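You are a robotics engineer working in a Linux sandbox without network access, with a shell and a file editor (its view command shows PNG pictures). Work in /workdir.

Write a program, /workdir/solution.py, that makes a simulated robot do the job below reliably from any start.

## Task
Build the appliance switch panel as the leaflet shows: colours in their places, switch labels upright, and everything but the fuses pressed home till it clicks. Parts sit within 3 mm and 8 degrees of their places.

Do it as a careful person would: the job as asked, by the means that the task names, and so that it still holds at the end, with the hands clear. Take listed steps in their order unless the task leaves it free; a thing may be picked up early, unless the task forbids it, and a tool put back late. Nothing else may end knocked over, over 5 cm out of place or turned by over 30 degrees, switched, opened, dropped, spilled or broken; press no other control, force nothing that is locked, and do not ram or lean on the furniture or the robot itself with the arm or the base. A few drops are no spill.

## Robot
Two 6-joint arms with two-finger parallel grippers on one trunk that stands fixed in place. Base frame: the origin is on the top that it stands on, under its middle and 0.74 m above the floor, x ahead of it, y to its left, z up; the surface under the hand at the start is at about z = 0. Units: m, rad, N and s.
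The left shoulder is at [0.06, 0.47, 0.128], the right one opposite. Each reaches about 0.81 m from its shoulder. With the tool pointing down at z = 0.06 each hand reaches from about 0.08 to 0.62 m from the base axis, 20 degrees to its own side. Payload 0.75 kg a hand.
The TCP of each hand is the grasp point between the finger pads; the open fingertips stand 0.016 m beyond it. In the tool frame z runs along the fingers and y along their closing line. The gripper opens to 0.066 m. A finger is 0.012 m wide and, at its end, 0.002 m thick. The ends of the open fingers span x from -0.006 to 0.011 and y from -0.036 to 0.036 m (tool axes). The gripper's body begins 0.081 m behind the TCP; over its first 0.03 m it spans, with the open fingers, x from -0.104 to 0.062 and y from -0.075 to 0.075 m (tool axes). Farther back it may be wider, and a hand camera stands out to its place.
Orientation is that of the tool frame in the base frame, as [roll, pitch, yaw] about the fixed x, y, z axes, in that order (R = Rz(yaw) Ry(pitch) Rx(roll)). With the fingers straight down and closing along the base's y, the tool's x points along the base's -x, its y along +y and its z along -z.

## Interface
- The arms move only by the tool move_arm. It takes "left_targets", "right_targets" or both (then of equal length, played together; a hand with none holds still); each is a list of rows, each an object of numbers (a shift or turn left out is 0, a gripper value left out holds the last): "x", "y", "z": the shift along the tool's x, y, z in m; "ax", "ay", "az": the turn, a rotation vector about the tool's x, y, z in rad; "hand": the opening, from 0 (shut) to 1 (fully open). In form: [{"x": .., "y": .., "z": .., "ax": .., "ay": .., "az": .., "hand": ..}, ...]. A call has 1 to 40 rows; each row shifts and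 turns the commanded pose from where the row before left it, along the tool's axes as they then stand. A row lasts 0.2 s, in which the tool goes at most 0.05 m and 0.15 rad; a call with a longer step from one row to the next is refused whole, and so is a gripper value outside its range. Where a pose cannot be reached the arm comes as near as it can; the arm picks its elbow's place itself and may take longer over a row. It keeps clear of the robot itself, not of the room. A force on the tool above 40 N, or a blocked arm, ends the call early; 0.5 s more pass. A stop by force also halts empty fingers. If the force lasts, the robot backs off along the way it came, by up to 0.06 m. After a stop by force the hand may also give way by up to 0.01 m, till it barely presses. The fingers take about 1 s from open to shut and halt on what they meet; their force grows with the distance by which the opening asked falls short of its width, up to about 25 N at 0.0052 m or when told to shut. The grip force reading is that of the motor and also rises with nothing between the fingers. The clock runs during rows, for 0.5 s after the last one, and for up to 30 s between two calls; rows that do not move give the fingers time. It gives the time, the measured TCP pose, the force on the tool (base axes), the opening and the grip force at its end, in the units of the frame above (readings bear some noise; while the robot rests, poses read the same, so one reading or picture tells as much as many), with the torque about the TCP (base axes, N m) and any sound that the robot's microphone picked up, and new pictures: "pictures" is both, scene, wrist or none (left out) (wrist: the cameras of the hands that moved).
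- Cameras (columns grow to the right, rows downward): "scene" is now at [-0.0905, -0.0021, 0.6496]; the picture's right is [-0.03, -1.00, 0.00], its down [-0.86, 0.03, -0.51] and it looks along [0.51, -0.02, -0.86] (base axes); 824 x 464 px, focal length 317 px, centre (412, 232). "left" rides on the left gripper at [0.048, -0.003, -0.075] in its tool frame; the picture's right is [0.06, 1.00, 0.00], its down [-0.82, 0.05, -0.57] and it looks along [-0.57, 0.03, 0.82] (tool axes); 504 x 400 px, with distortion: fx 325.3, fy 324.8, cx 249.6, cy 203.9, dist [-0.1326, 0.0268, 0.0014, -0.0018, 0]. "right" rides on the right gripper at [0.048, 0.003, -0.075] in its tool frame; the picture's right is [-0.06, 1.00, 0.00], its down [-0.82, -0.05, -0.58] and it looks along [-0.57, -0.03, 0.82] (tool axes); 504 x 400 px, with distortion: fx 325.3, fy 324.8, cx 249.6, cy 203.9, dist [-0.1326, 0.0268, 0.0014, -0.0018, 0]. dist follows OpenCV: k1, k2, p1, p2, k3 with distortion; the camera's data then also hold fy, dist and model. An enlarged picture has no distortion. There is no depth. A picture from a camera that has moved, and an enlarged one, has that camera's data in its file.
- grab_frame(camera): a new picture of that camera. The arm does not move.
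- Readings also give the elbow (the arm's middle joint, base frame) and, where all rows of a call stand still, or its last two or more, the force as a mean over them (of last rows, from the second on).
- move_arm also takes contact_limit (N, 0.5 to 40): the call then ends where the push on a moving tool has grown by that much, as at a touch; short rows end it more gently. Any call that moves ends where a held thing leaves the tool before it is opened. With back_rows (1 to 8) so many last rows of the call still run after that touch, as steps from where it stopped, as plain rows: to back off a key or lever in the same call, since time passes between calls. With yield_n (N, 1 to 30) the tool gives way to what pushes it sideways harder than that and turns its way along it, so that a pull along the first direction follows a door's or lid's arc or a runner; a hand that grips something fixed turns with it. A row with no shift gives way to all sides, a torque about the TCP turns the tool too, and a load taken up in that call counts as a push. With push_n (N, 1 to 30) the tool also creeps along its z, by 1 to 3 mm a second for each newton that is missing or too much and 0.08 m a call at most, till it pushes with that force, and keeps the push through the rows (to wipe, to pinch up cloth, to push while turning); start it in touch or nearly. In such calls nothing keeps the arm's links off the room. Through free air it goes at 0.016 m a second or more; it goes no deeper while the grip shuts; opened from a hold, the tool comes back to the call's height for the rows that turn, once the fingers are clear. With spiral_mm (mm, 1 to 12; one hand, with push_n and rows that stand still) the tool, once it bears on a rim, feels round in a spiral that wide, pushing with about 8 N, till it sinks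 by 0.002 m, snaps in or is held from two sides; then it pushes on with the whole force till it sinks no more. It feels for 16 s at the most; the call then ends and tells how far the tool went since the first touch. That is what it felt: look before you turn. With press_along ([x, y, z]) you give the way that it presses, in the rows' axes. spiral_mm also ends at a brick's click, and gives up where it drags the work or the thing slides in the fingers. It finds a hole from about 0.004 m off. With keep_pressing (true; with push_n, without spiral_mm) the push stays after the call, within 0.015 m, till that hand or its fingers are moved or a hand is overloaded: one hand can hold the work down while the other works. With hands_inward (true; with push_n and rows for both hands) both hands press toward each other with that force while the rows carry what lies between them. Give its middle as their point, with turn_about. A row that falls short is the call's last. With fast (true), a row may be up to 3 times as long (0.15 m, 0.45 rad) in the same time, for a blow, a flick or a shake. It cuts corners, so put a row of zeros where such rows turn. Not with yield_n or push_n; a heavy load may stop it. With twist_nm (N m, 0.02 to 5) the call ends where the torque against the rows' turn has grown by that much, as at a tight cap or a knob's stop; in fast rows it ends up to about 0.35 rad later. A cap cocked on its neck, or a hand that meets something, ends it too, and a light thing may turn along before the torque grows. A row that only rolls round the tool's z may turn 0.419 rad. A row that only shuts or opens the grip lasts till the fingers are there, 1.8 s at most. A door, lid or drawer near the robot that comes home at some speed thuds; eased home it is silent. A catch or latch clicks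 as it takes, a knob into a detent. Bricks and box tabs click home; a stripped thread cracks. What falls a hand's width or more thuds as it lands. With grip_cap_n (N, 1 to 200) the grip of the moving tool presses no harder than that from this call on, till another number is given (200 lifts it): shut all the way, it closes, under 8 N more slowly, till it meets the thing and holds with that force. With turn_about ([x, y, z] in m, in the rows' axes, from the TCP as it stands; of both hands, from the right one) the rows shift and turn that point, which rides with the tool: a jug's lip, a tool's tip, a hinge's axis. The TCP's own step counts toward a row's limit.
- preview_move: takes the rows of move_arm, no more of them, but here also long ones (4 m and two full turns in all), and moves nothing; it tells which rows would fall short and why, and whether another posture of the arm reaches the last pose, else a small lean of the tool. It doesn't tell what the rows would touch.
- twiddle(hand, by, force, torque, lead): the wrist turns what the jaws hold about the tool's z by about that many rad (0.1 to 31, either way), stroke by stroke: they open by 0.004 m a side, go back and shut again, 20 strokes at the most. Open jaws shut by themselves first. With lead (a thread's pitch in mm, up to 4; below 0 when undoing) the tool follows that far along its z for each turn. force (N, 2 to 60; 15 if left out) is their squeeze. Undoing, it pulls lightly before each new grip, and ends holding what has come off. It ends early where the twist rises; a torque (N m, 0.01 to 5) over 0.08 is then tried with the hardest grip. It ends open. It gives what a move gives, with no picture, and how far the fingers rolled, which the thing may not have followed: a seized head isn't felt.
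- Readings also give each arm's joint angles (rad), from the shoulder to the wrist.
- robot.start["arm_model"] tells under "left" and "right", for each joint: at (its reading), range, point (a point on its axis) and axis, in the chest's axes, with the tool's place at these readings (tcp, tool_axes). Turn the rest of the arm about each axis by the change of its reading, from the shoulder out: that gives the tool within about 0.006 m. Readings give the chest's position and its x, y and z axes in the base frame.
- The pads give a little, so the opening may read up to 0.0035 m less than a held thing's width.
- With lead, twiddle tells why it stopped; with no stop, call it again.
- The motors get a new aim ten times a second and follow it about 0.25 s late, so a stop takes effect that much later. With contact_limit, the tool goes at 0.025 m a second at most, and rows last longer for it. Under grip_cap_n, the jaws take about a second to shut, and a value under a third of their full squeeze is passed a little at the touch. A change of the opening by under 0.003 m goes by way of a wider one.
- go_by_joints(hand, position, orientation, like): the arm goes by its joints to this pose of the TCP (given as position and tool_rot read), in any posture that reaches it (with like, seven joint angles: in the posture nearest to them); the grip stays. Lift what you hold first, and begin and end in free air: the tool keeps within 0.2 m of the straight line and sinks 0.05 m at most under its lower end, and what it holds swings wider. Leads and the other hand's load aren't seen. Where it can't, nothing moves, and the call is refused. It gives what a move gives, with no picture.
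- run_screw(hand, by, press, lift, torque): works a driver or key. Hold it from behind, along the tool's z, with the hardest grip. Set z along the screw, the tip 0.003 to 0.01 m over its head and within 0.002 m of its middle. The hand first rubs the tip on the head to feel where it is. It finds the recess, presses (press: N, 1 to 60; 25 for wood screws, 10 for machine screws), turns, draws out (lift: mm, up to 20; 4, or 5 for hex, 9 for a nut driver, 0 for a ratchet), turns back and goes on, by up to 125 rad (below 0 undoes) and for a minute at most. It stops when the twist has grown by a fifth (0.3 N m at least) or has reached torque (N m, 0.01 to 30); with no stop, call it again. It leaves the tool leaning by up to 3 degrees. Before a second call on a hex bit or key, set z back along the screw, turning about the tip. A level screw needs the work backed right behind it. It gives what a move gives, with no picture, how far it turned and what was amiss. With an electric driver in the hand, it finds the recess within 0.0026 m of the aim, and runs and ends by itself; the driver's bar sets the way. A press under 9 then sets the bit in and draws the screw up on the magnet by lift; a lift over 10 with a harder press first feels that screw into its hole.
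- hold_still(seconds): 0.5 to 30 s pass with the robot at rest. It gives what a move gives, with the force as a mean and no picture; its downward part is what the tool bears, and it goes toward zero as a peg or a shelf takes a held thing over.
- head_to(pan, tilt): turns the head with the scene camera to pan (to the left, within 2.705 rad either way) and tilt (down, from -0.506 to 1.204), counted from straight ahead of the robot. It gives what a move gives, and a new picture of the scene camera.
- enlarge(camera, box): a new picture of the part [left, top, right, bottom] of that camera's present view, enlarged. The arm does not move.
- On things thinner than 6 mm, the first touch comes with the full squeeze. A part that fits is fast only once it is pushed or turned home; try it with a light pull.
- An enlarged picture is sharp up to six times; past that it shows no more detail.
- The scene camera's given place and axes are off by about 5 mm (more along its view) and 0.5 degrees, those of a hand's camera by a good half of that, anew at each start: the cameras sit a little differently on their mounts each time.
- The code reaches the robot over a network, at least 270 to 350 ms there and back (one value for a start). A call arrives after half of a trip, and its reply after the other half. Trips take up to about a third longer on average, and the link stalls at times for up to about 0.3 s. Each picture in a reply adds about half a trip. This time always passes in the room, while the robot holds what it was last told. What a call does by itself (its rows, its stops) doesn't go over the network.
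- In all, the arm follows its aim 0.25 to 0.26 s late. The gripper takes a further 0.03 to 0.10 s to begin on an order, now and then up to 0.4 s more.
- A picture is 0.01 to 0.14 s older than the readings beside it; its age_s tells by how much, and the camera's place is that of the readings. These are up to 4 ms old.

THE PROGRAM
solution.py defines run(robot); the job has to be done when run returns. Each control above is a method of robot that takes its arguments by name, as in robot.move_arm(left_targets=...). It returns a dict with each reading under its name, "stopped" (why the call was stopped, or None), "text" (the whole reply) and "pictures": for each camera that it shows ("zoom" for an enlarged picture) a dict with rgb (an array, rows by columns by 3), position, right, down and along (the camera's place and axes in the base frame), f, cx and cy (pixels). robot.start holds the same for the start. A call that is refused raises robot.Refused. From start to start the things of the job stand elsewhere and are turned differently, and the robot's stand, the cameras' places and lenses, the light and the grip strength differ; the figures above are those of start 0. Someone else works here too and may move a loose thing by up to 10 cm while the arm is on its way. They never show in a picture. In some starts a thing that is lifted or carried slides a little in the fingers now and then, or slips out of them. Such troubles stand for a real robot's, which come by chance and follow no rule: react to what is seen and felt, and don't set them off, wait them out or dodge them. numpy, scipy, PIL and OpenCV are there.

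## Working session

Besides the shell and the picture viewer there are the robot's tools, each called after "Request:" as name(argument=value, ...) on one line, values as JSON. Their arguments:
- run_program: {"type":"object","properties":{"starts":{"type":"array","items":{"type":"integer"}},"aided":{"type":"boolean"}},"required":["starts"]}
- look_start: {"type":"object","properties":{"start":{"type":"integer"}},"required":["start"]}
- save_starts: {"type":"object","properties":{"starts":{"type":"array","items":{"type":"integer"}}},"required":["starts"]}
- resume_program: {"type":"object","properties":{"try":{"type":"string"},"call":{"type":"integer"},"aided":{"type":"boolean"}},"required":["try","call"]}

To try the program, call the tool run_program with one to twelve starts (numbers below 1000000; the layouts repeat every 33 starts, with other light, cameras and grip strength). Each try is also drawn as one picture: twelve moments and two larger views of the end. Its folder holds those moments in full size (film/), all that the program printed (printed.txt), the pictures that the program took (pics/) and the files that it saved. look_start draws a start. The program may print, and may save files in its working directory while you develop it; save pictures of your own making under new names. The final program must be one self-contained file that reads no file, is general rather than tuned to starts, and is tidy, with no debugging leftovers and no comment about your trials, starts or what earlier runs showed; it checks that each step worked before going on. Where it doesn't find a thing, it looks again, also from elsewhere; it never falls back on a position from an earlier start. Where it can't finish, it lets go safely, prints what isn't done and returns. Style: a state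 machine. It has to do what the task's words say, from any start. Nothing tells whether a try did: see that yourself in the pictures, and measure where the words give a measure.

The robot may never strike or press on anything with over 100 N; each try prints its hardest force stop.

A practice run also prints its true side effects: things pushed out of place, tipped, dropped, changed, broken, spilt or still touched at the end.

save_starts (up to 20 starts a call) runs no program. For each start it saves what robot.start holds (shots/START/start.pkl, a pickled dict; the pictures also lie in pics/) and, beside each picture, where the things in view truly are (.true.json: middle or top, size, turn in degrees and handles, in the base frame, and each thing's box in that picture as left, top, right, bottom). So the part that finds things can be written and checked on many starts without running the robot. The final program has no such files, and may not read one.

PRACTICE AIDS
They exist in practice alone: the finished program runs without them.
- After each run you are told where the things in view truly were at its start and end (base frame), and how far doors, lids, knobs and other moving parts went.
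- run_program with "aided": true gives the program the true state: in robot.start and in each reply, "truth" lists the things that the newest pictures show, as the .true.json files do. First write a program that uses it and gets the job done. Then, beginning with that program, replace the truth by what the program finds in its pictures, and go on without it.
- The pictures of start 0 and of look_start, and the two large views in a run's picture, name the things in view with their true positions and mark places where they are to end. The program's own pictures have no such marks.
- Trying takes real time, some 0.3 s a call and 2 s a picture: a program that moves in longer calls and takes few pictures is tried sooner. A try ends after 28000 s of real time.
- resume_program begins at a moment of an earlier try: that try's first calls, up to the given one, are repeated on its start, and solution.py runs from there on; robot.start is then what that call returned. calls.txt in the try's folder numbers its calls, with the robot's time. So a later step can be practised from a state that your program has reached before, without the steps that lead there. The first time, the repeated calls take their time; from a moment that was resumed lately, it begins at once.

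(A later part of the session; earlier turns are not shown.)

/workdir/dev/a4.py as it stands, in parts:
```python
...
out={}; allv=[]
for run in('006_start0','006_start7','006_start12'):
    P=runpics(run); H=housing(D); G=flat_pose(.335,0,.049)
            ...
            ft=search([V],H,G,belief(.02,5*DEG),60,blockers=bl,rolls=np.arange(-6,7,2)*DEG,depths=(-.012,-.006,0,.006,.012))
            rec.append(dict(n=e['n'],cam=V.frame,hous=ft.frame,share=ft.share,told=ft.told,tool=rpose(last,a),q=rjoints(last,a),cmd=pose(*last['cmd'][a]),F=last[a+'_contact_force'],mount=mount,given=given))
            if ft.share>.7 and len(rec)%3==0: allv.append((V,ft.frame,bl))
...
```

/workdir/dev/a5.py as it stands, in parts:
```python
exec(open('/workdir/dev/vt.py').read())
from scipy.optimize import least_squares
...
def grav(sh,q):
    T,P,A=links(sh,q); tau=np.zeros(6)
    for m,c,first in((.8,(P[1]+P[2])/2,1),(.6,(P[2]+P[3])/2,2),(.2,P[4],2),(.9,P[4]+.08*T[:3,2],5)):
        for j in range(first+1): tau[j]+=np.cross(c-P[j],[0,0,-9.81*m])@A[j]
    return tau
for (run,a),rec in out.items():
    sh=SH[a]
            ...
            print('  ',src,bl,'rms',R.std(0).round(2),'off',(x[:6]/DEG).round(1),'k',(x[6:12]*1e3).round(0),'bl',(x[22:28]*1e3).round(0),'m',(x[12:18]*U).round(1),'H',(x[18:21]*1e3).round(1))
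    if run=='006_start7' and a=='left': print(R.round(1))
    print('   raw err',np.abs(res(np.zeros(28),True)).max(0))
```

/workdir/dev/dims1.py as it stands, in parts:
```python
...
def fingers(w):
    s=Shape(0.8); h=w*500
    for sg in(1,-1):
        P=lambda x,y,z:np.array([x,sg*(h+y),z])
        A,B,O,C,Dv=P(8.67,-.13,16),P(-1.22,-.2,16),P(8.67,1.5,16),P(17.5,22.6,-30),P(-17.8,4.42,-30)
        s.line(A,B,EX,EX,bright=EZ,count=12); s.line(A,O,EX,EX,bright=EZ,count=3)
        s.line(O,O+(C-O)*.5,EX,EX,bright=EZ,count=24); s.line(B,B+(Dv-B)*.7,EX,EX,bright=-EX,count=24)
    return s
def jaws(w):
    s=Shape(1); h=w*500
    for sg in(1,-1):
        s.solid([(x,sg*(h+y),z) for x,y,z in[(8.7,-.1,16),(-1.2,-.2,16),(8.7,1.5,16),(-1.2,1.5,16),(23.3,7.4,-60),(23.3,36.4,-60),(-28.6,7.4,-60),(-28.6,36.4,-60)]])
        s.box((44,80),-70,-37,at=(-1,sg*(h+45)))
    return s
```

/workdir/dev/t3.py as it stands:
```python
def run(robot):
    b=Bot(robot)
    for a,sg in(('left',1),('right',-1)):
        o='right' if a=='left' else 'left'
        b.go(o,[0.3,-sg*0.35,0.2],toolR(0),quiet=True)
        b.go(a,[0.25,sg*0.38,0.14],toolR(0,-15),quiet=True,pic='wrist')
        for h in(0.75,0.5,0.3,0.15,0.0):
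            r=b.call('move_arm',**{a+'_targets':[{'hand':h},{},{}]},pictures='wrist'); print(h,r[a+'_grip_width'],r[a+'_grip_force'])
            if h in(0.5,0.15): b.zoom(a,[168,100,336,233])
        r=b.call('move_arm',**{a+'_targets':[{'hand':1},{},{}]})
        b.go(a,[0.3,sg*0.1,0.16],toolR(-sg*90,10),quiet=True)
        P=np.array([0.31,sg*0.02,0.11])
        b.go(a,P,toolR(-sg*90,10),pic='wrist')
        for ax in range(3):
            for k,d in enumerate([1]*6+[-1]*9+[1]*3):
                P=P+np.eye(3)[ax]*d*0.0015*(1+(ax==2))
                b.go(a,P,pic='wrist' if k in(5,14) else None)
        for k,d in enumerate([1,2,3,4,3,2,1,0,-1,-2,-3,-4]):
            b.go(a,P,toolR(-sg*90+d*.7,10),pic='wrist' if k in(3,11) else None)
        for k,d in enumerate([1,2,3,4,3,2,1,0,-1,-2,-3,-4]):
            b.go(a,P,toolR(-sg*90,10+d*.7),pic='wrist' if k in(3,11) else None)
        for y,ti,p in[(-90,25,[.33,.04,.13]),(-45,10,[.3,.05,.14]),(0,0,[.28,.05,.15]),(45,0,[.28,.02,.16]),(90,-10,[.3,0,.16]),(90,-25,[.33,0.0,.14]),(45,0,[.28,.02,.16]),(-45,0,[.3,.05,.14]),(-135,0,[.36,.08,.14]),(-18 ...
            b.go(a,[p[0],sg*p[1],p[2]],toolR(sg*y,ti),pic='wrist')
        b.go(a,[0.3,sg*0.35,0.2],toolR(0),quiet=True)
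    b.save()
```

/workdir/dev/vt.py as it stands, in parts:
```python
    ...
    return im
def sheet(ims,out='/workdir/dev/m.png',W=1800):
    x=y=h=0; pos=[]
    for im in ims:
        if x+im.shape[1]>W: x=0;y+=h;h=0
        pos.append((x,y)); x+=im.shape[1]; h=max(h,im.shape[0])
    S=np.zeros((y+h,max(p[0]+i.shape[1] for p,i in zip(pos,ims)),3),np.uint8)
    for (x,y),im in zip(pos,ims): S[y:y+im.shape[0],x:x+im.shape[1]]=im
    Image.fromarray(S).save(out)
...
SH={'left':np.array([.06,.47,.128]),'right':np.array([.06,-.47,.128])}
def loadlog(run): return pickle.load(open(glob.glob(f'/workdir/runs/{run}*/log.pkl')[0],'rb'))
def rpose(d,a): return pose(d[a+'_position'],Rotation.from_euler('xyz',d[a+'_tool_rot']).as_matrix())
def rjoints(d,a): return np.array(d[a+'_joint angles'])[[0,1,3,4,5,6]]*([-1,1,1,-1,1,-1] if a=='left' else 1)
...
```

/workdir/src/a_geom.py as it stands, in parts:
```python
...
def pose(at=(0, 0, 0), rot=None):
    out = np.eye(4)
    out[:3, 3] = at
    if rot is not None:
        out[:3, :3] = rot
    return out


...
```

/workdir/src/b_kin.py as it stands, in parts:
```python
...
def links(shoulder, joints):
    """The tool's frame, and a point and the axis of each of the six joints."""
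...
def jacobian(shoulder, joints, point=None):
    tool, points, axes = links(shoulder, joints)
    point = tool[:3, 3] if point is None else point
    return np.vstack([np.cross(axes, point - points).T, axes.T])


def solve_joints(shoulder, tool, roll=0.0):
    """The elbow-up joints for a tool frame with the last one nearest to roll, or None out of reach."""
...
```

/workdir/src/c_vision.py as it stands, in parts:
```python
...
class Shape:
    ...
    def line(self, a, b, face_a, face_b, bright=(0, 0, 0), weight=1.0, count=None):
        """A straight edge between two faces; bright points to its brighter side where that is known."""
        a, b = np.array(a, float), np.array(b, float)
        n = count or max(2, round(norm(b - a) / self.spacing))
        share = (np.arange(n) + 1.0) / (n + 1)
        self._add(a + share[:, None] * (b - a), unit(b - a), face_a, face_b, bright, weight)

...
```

```bash
cd /workdir
cat > dev/a6.py <<'E'
exec(open('/workdir/dev/vt.py').read())
exec(open('/workdir/dev/a5.py').read().split('for (run,a)')[0].split("U=np")[1].split('\n',1)[1])
import matplotlib; matplotlib.use('Agg'); import matplotlib.pyplot as plt
fig,ax=plt.subplots(2,6,figsize=(18,6))
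for run in('006_start0','006_start7','006_start12'):
  L=loadlog(run)
  for a in('left','right'):
    E=[];T=[];G=[];DQ=[];prev=None
    for d in L:
        if d['call']!='move_arm' or a+'_targets' not in d['kw']: continue
        qr=rjoints(d,a); q=solve_joints(SH[a],rpose(d,a),qr[5]); qc=solve_joints(SH[a],pose(*d['cmd'][a]),qr[5])
        J=jacobian(SH[a],q); T.append(J.T@np.r_[d[a+'_contact_force'],d[a+'_moment']]); E.append(q-qc); G.append(grav(SH[a],q)); DQ.append(q-prev if prev is not None else q*0); prev=q
    E,T,G,DQ=map(np.array,(E,T,G,DQ)); s=''
    for j in range(6):
        A=np.column_stack([E[:,j],G[:,j],np.ones(len(E))]); x=np.linalg.lstsq(A,T[:,j],rcond=None)[0]; s+=f' kp{j}={x[0]:.0f} g={x[1]:.2f} r={np.std(A@x-T[:,j]):.2f} |'
        ax[0,j].plot(E[:,j]*1e3,T[:,j],'.',ms=3); m=np.abs(DQ[:,j])>.015
        ax[1,j].scatter(G[m,j] if j in(1,2,3,4) else DQ[m,j],E[m,j]*1e3,c=np.where(DQ[m,j]>0,'r','b'),s=6)
    print(run,a,s)
plt.tight_layout(); plt.savefig('/workdir/dev/m.png',dpi=100)
E
python3 dev/a6.py
```

```text
Traceback (most recent call last):
  File "/workdir/dev/a6.py", line 3, in <module>
    import matplotlib; matplotlib.use('Agg'); import matplotlib.pyplot as plt
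    ^^^^^^^^^^^^^^^^^
ModuleNotFoundError: No module named 'matplotlib'
```

View /workdir/dev/m.png

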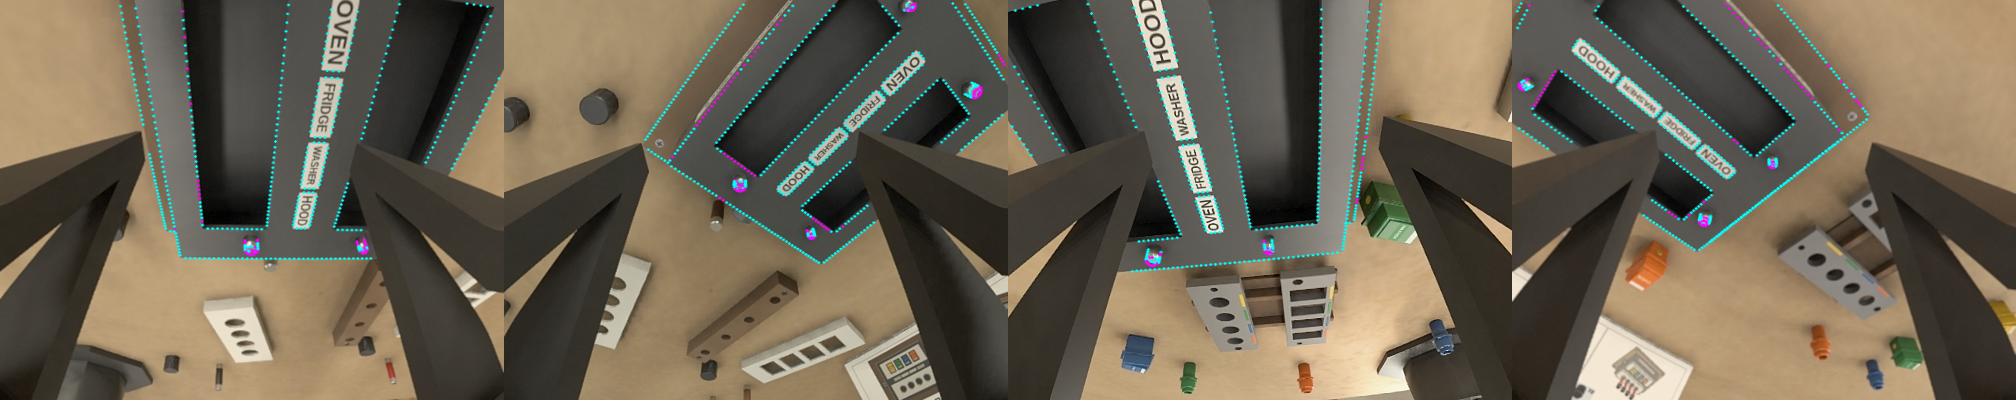

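```bash
cd /workdir; cat >> dev/vt.py <<'E'
def scat(x,y,c=None,title='',w=300,h=260):
    x=np.array(x,float);y=np.array(y,float); im=np.full((h,w,3),255,np.uint8)
    if len(x)==0: return im
    x0,x1,y0,y1=x.min(),x.max()+1e-9,y.min(),y.max()+1e-9
    tp=lambda a,b:(int(10+(a-x0)/(x1-x0)*(w-20)),int(h-22-(b-y0)/(y1-y0)*(h-44)))
    cv2.line(im,tp(x0,0),tp(x1,0),(190,190,190)); cv2.line(im,tp(0,y0),tp(0,y1),(190,190,190))
    for i in range(len(x)): cv2.circle(im,tp(x[i],y[i]),2,(0,0,0) if c is None else [(0,0,255),(255,0,0),(0,160,0),(200,140,0)][int(c[i])],-1)
    cv2.putText(im,f'{title} y {y0:.3g}..{y1:.3g}',(3,12),0,.42,(0,0,0)); cv2.putText(im,f'x {x0:.3g}..{x1:.3g}',(3,h-4),0,.42,(0,0,0)); cv2.rectangle(im,(0,0),(w-1,h-1),(0,0,0))
    return im
def grav(sh,q):
    T,P,A=links(sh,q); tau=np.zeros(6)
    for m,c,first in((.8,(P[1]+P[2])/2,1),(.6,(P[2]+P[3])/2,2),(.2,P[4],2),(.9,P[4]+.08*T[:3,2],5)):
        for j in range(first+1): tau[j]+=np.cross(c-P[j],[0,0,-9.81*m])@A[j]
    return tau
U=np.array([1e3,1e3,1e3,1/DEG,1/DEG,1/DEG])
E
cat > dev/a6.py <<'E'
exec(open('/workdir/dev/vt.py').read())
al=[]
for run in('006_start0','006_start7','006_start12'):
  L=loadlog(run)
  for a in('left','right'):
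    E=[];T=[];G=[];DQ=[];prev=None
    for d in L:
        if d['call']!='move_arm' or a+'_targets' not in d['kw']: continue
        qr=rjoints(d,a); q=solve_joints(SH[a],rpose(d,a),qr[5]); qc=solve_joints(SH[a],pose(*d['cmd'][a]),qr[5])
        J=jacobian(SH[a],q); T.append(J.T@np.r_[d[a+'_contact_force'],d[a+'_moment']]); E.append(q-qc); G.append(grav(SH[a],q)); DQ.append(q-prev if prev is not None else q*0); prev=q
    E,T,G,DQ=map(np.array,(E,T,G,DQ)); s=''
    for j in range(6):
        A=np.column_stack([E[:,j],G[:,j],np.ones(len(E))]); x=np.linalg.lstsq(A,T[:,j],rcond=None)[0]; s+=f' kp{j}={x[0]:.0f} g={x[1]:.2f} r={np.std(A@x-T[:,j]):.2f} |'
    print(run,a,s); al.append((E,T,G,DQ))
E,T,G,DQ=[np.vstack(x) for x in zip(*al)]
ims=[scat(E[:,j]*1e3,T[:,j],title=f'tau(e) j{j}') for j in range(6)]
for j in range(6):
    m=np.abs(DQ[:,j])>.015; ims.append(scat(G[m,j] if j in(1,2,3,4) else DQ[m,j],E[m,j]*1e3,DQ[m,j]>0,f'e(grav) j{j}'))
sheet(ims)
E
python3 dev/a6.py
```

```text
006_start0 left  kp0=3 g=0.00 r=0.25 | kp1=-19 g=0.01 r=0.60 | kp2=144 g=1.34 r=0.83 | kp3=2 g=-0.43 r=0.11 | kp4=-88 g=3.01 r=0.86 | kp5=1 g=-0.00 r=0.02 |
006_start0 right  kp0=24 g=0.00 r=0.25 | kp1=-9 g=0.10 r=0.61 | kp2=143 g=3.00 r=0.72 | kp3=-4 g=-0.62 r=0.11 | kp4=-92 g=3.31 r=0.66 | kp5=1 g=0.00 r=0.02 |
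006_start7 left  kp0=5 g=0.00 r=0.27 | kp1=-16 g=0.03 r=0.59 | kp2=144 g=1.12 r=0.73 | kp3=2 g=-0.58 r=0.12 | kp4=-86 g=1.99 r=0.75 | kp5=0 g=0.00 r=0.02 |
006_start7 right  kp0=16 g=0.00 r=0.27 | kp1=-9 g=0.08 r=0.62 | kp2=152 g=3.46 r=0.79 | kp3=-1 g=0.17 r=0.11 | kp4=-72 g=0.40 r=0.79 | kp5=1 g=0.00 r=0.02 |
006_start12 left  kp0=6 g=0.00 r=0.22 | kp1=-14 g=0.06 r=0.67 | kp2=143 g=4.09 r=0.65 | kp3=2 g=-0.17 r=0.11 | kp4=-117 g=5.85 r=0.72 | kp5=1 g=0.00 r=0.02 |
006_start12 right  kp0=-2 g=0.00 r=0.24 | kp1=-6 g=0.09 r=0.61 | kp2=158 g=1.91 r=0.66 | kp3=2 g=0.37 r=0.10 | kp4=-97 g=2.19 r=0.62 | kp5=0 g=0.00 r=0.02 |
```

View /workdir/dev/m.png

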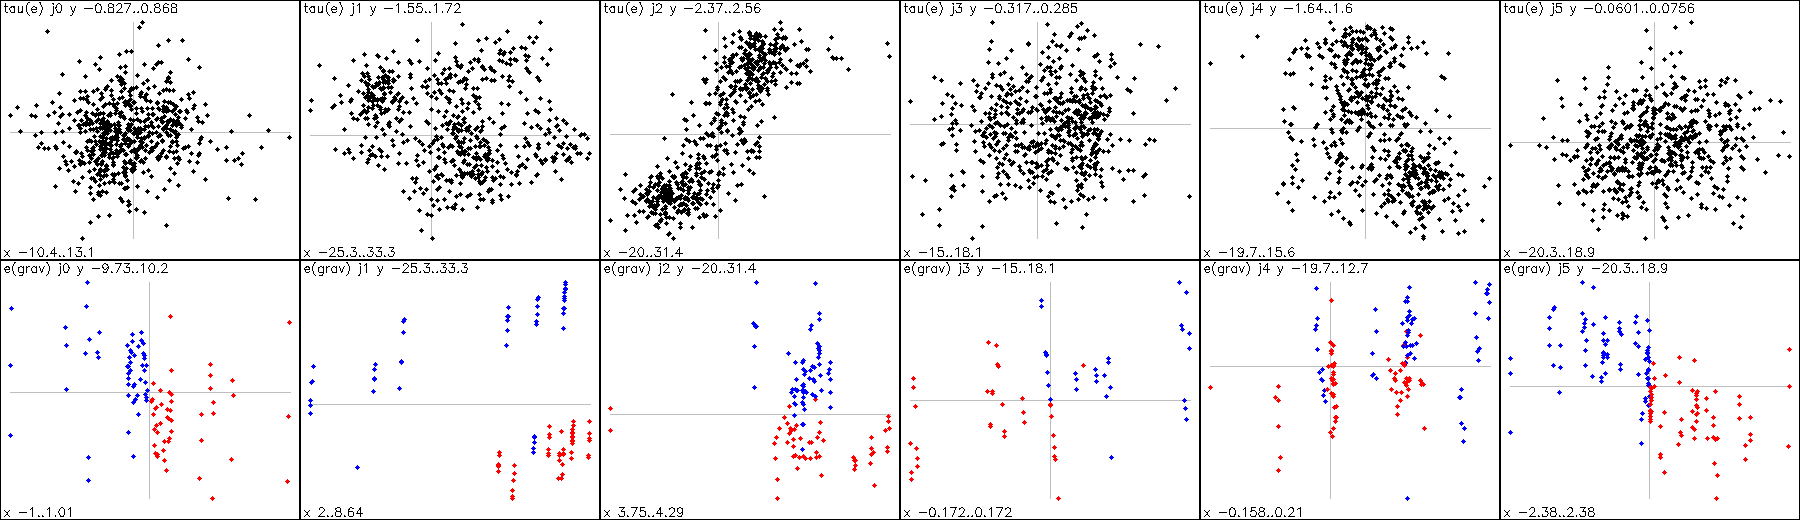

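```bash
cd /workdir && ls -la . src dev runs && cat src/a_geom.py src/b_kin.py
```

```text
.:
total 40
drwxr-xr-x  8 agent agent 4096 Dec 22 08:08 .
drwxr-xr-x 22 root  root  4096 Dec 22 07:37 ..
drwxr-xr-x  2 agent agent 4096 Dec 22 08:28 dev
drwxr-xr-x  2 agent agent 4096 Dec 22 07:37 pics
drwxr-xr-x  9 agent agent 4096 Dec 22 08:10 runs
drwxr-xr-x 22 agent agent 4096 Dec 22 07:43 shots
-rw-r--r--  1 agent agent 5144 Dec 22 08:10 solution.py
drwxr-xr-x  2 agent agent 4096 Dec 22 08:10 src
drwxr-xr-x  3 agent agent 4096 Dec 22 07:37 start0

dev:
total 6116
drwxr-xr-x 2 agent agent    4096 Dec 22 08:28 .
drwxr-xr-x 8 agent agent    4096 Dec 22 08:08 ..
-rw-r--r-- 1 agent agent     581 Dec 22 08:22 a1.py
-rw-r--r-- 1 agent agent    1201 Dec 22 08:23 a2.py
-rw-r--r-- 1 agent agent    1906 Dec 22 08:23 a3.py
-rw-r--r-- 1 agent agent  176578 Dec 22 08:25 a4.pkl
-rw-r--r-- 1 agent agent    1610 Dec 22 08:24 a4.py
-rw-r--r-- 1 agent agent    1972 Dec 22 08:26 a5.py
-rw-r--r-- 1 agent agent    1105 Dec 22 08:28 a6.py
-rw-r--r-- 1 agent agent    3276 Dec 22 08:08 dims0.py
-rw-r--r-- 1 agent agent    3015 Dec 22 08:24 dims1.py
-rw-r--r-- 1 agent agent    5062 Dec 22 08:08 f1.pkl
-rw-r--r-- 1 agent agent    1306 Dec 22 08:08 f1.py
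-rw-r--r-- 1 agent agent    2030 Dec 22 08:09 f2.py
-rw-r--r-- 1 agent agent     545 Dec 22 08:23 fing.py
-rw-r--r-- 1 agent agent    3488 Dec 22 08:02 lib0.py
-rw-r--r-- 1 agent agent   51303 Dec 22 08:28 m.png
-rw-r--r-- 1 agent agent 2804857 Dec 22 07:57 m0.png
-rw-r--r-- 1 agent agent 2763535 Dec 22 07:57 m1.png
-rw-r--r-- 1 agent agent  332562 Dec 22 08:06 m2.png
-rw-r--r-- 1 agent agent     889 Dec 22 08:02 mont.py
-rw-r--r-- 1 agent agent   24776 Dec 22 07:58 pos.png
-rw-r--r-- 1 agent agent    1402 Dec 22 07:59 t1.py
-rw-r--r-- 1 agent agent    1454 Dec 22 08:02 t2.py
-rw-r--r-- 1 agent agent    1656 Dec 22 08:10 t3.py
-rw-r--r-- 1 agent agent    5311 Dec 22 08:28 vt.py

runs:
total 36
drwxr-xr-x 9 agent agent 4096 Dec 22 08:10 .
drwxr-xr-x 8 agent agent 4096 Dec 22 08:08 ..
drwxr-xr-x 3 agent agent 4096 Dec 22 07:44 002_start1
drwxr-xr-x 4 agent agent 4096 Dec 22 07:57 003_start0
drwxr-xr-x 4 agent agent 4096 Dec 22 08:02 004_start0
drwxr-xr-x 4 agent agent 4096 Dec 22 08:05 005_start0
drwxr-xr-x 4 agent agent 4096 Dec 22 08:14 006_start0
drwxr-xr-x 4 agent agent 4096 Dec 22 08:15 006_start12
drwxr-xr-x 4 agent agent 4096 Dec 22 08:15 006_start7

src:
total 36
drwxr-xr-x 2 agent agent  4096 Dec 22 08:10 .
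drwxr-xr-x 8 agent agent  4096 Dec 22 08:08 ..
-rw-r--r-- 1 agent agent  1644 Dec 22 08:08 a_geom.py
-rw-r--r-- 1 agent agent  1994 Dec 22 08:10 b_kin.py
-rw-r--r-- 1 agent agent 16526 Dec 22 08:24 c_vision.py
import math
from itertools import product

import cv2
import numpy as np
from scipy.spatial import ConvexHull
from scipy.spatial.transform import Rotation

MM = 0.001
DEG = math.pi / 180
EX, EY, EZ = np.eye(3)


# ---------------------------------------------------------------- poses

def turn(vector):
    return cv2.Rodrigues(np.asarray(vector, float))[0]


def turn_vector(rot):
    return Rotation.from_matrix(rot).as_rotvec()


def pose(at=(0, 0, 0), rot=None):
    out = np.eye(4)
    out[:3, 3] = at
    if rot is not None:
        out[:3, :3] = rot
    return out


def flat_pose(x, y, z=0.0, yaw=0.0):
    return pose((x, y, z), turn(EZ * yaw))


def inverse(frame):
    return pose(-frame[:3, :3].T @ frame[:3, 3], frame[:3, :3].T)


def carry(frame, points):
    return np.asarray(points) @ frame[:3, :3].T + frame[:3, 3]


def shifted(frame, by):
    return pose(frame[:3, 3] + by, frame[:3, :3])


def nudged(frame, step):
    """The frame shifted by step[:3] and turned about its origin by step[3:], in the outer axes."""
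    return pose(frame[:3, 3] + step[:3], turn(step[3:]) @ frame[:3, :3])


def gap(start, end):
    """The step that nudges start onto end."""
    return np.r_[end[:3, 3] - start[:3, 3], turn_vector(end[:3, :3] @ start[:3, :3].T)]


def heading(frame):
    return math.atan2(frame[1, 0], frame[0, 0])


def lean(frame):
    return math.acos(np.clip(frame[2, 2], -1, 1))


def wrap(angle):
    return (angle + math.pi) % (2 * math.pi) - math.pi


def norm(vector):
    return float(np.linalg.norm(vector))


def unit(vectors):
    return vectors / (np.linalg.norm(vectors, axis=-1, keepdims=True) + 1e-12)


# ---------------------------------------------------------------- arm geometry

UPPER, CRANK, FORE, HAND = 0.300, 0.060, 0.300, 0.200
DOWN = np.diag([-1.0, 1.0, -1.0])


def tool_rot(yaw, tilt=0.0):
    """Fingers down with the camera looking toward yaw; tilt swings the fingertips that way."""
    return turn(EZ * yaw) @ turn(-EY * tilt) @ DOWN


def links(shoulder, joints):
    """The tool's frame, and a point and the axis of each of the six joints."""
    frame, points, axes = pose(shoulder), [], []
    steps = ((0, 0, 0), (0, 0, 0), (CRANK, 0, UPPER), (0, 0, FORE), (0, 0, 0), (0, 0, 0))
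    for step, axis, angle in zip(steps, (EZ, EY, EY, EZ, EY, EZ), joints):
        frame = frame @ pose(step, turn(axis * angle))
        points.append(frame[:3, 3])
        axes.append(frame[:3, :3] @ axis)
    return frame @ pose(EZ * HAND), np.array(points), np.array(axes)


def jacobian(shoulder, joints, point=None):
    tool, points, axes = links(shoulder, joints)
    point = tool[:3, 3] if point is None else point
    return np.vstack([np.cross(axes, point - points).T, axes.T])


def solve_joints(shoulder, tool, roll=0.0):
    """The elbow-up joints for a tool frame with the last one nearest to roll, or None out of reach."""
    wrist = tool[:3, 3] - HAND * tool[:3, 2] - shoulder
    upper, span = math.hypot(UPPER, CRANK), norm(wrist)
    if not 0.02 < span < upper + FORE:
        return None
    waist = math.atan2(wrist[1], wrist[0])
    slope = math.atan2(math.hypot(*wrist[:2]), wrist[2])
    lift = slope - math.acos((upper ** 2 + span ** 2 - FORE ** 2) / (2 * upper * span)) - math.atan2(CRANK, UPPER)
    fore = slope + math.acos((FORE ** 2 + span ** 2 - upper ** 2) / (2 * FORE * span))
    rest = (turn(EZ * waist) @ turn(EY * fore)).T @ tool[:3, :3]
    last = math.atan2(rest[2, 1], -rest[2, 0])
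    return np.array([waist, lift, fore - lift, math.atan2(rest[1, 2], rest[0, 2]),
                     math.acos(np.clip(rest[2, 2], -1, 1)), roll + wrap(last - roll)])
```

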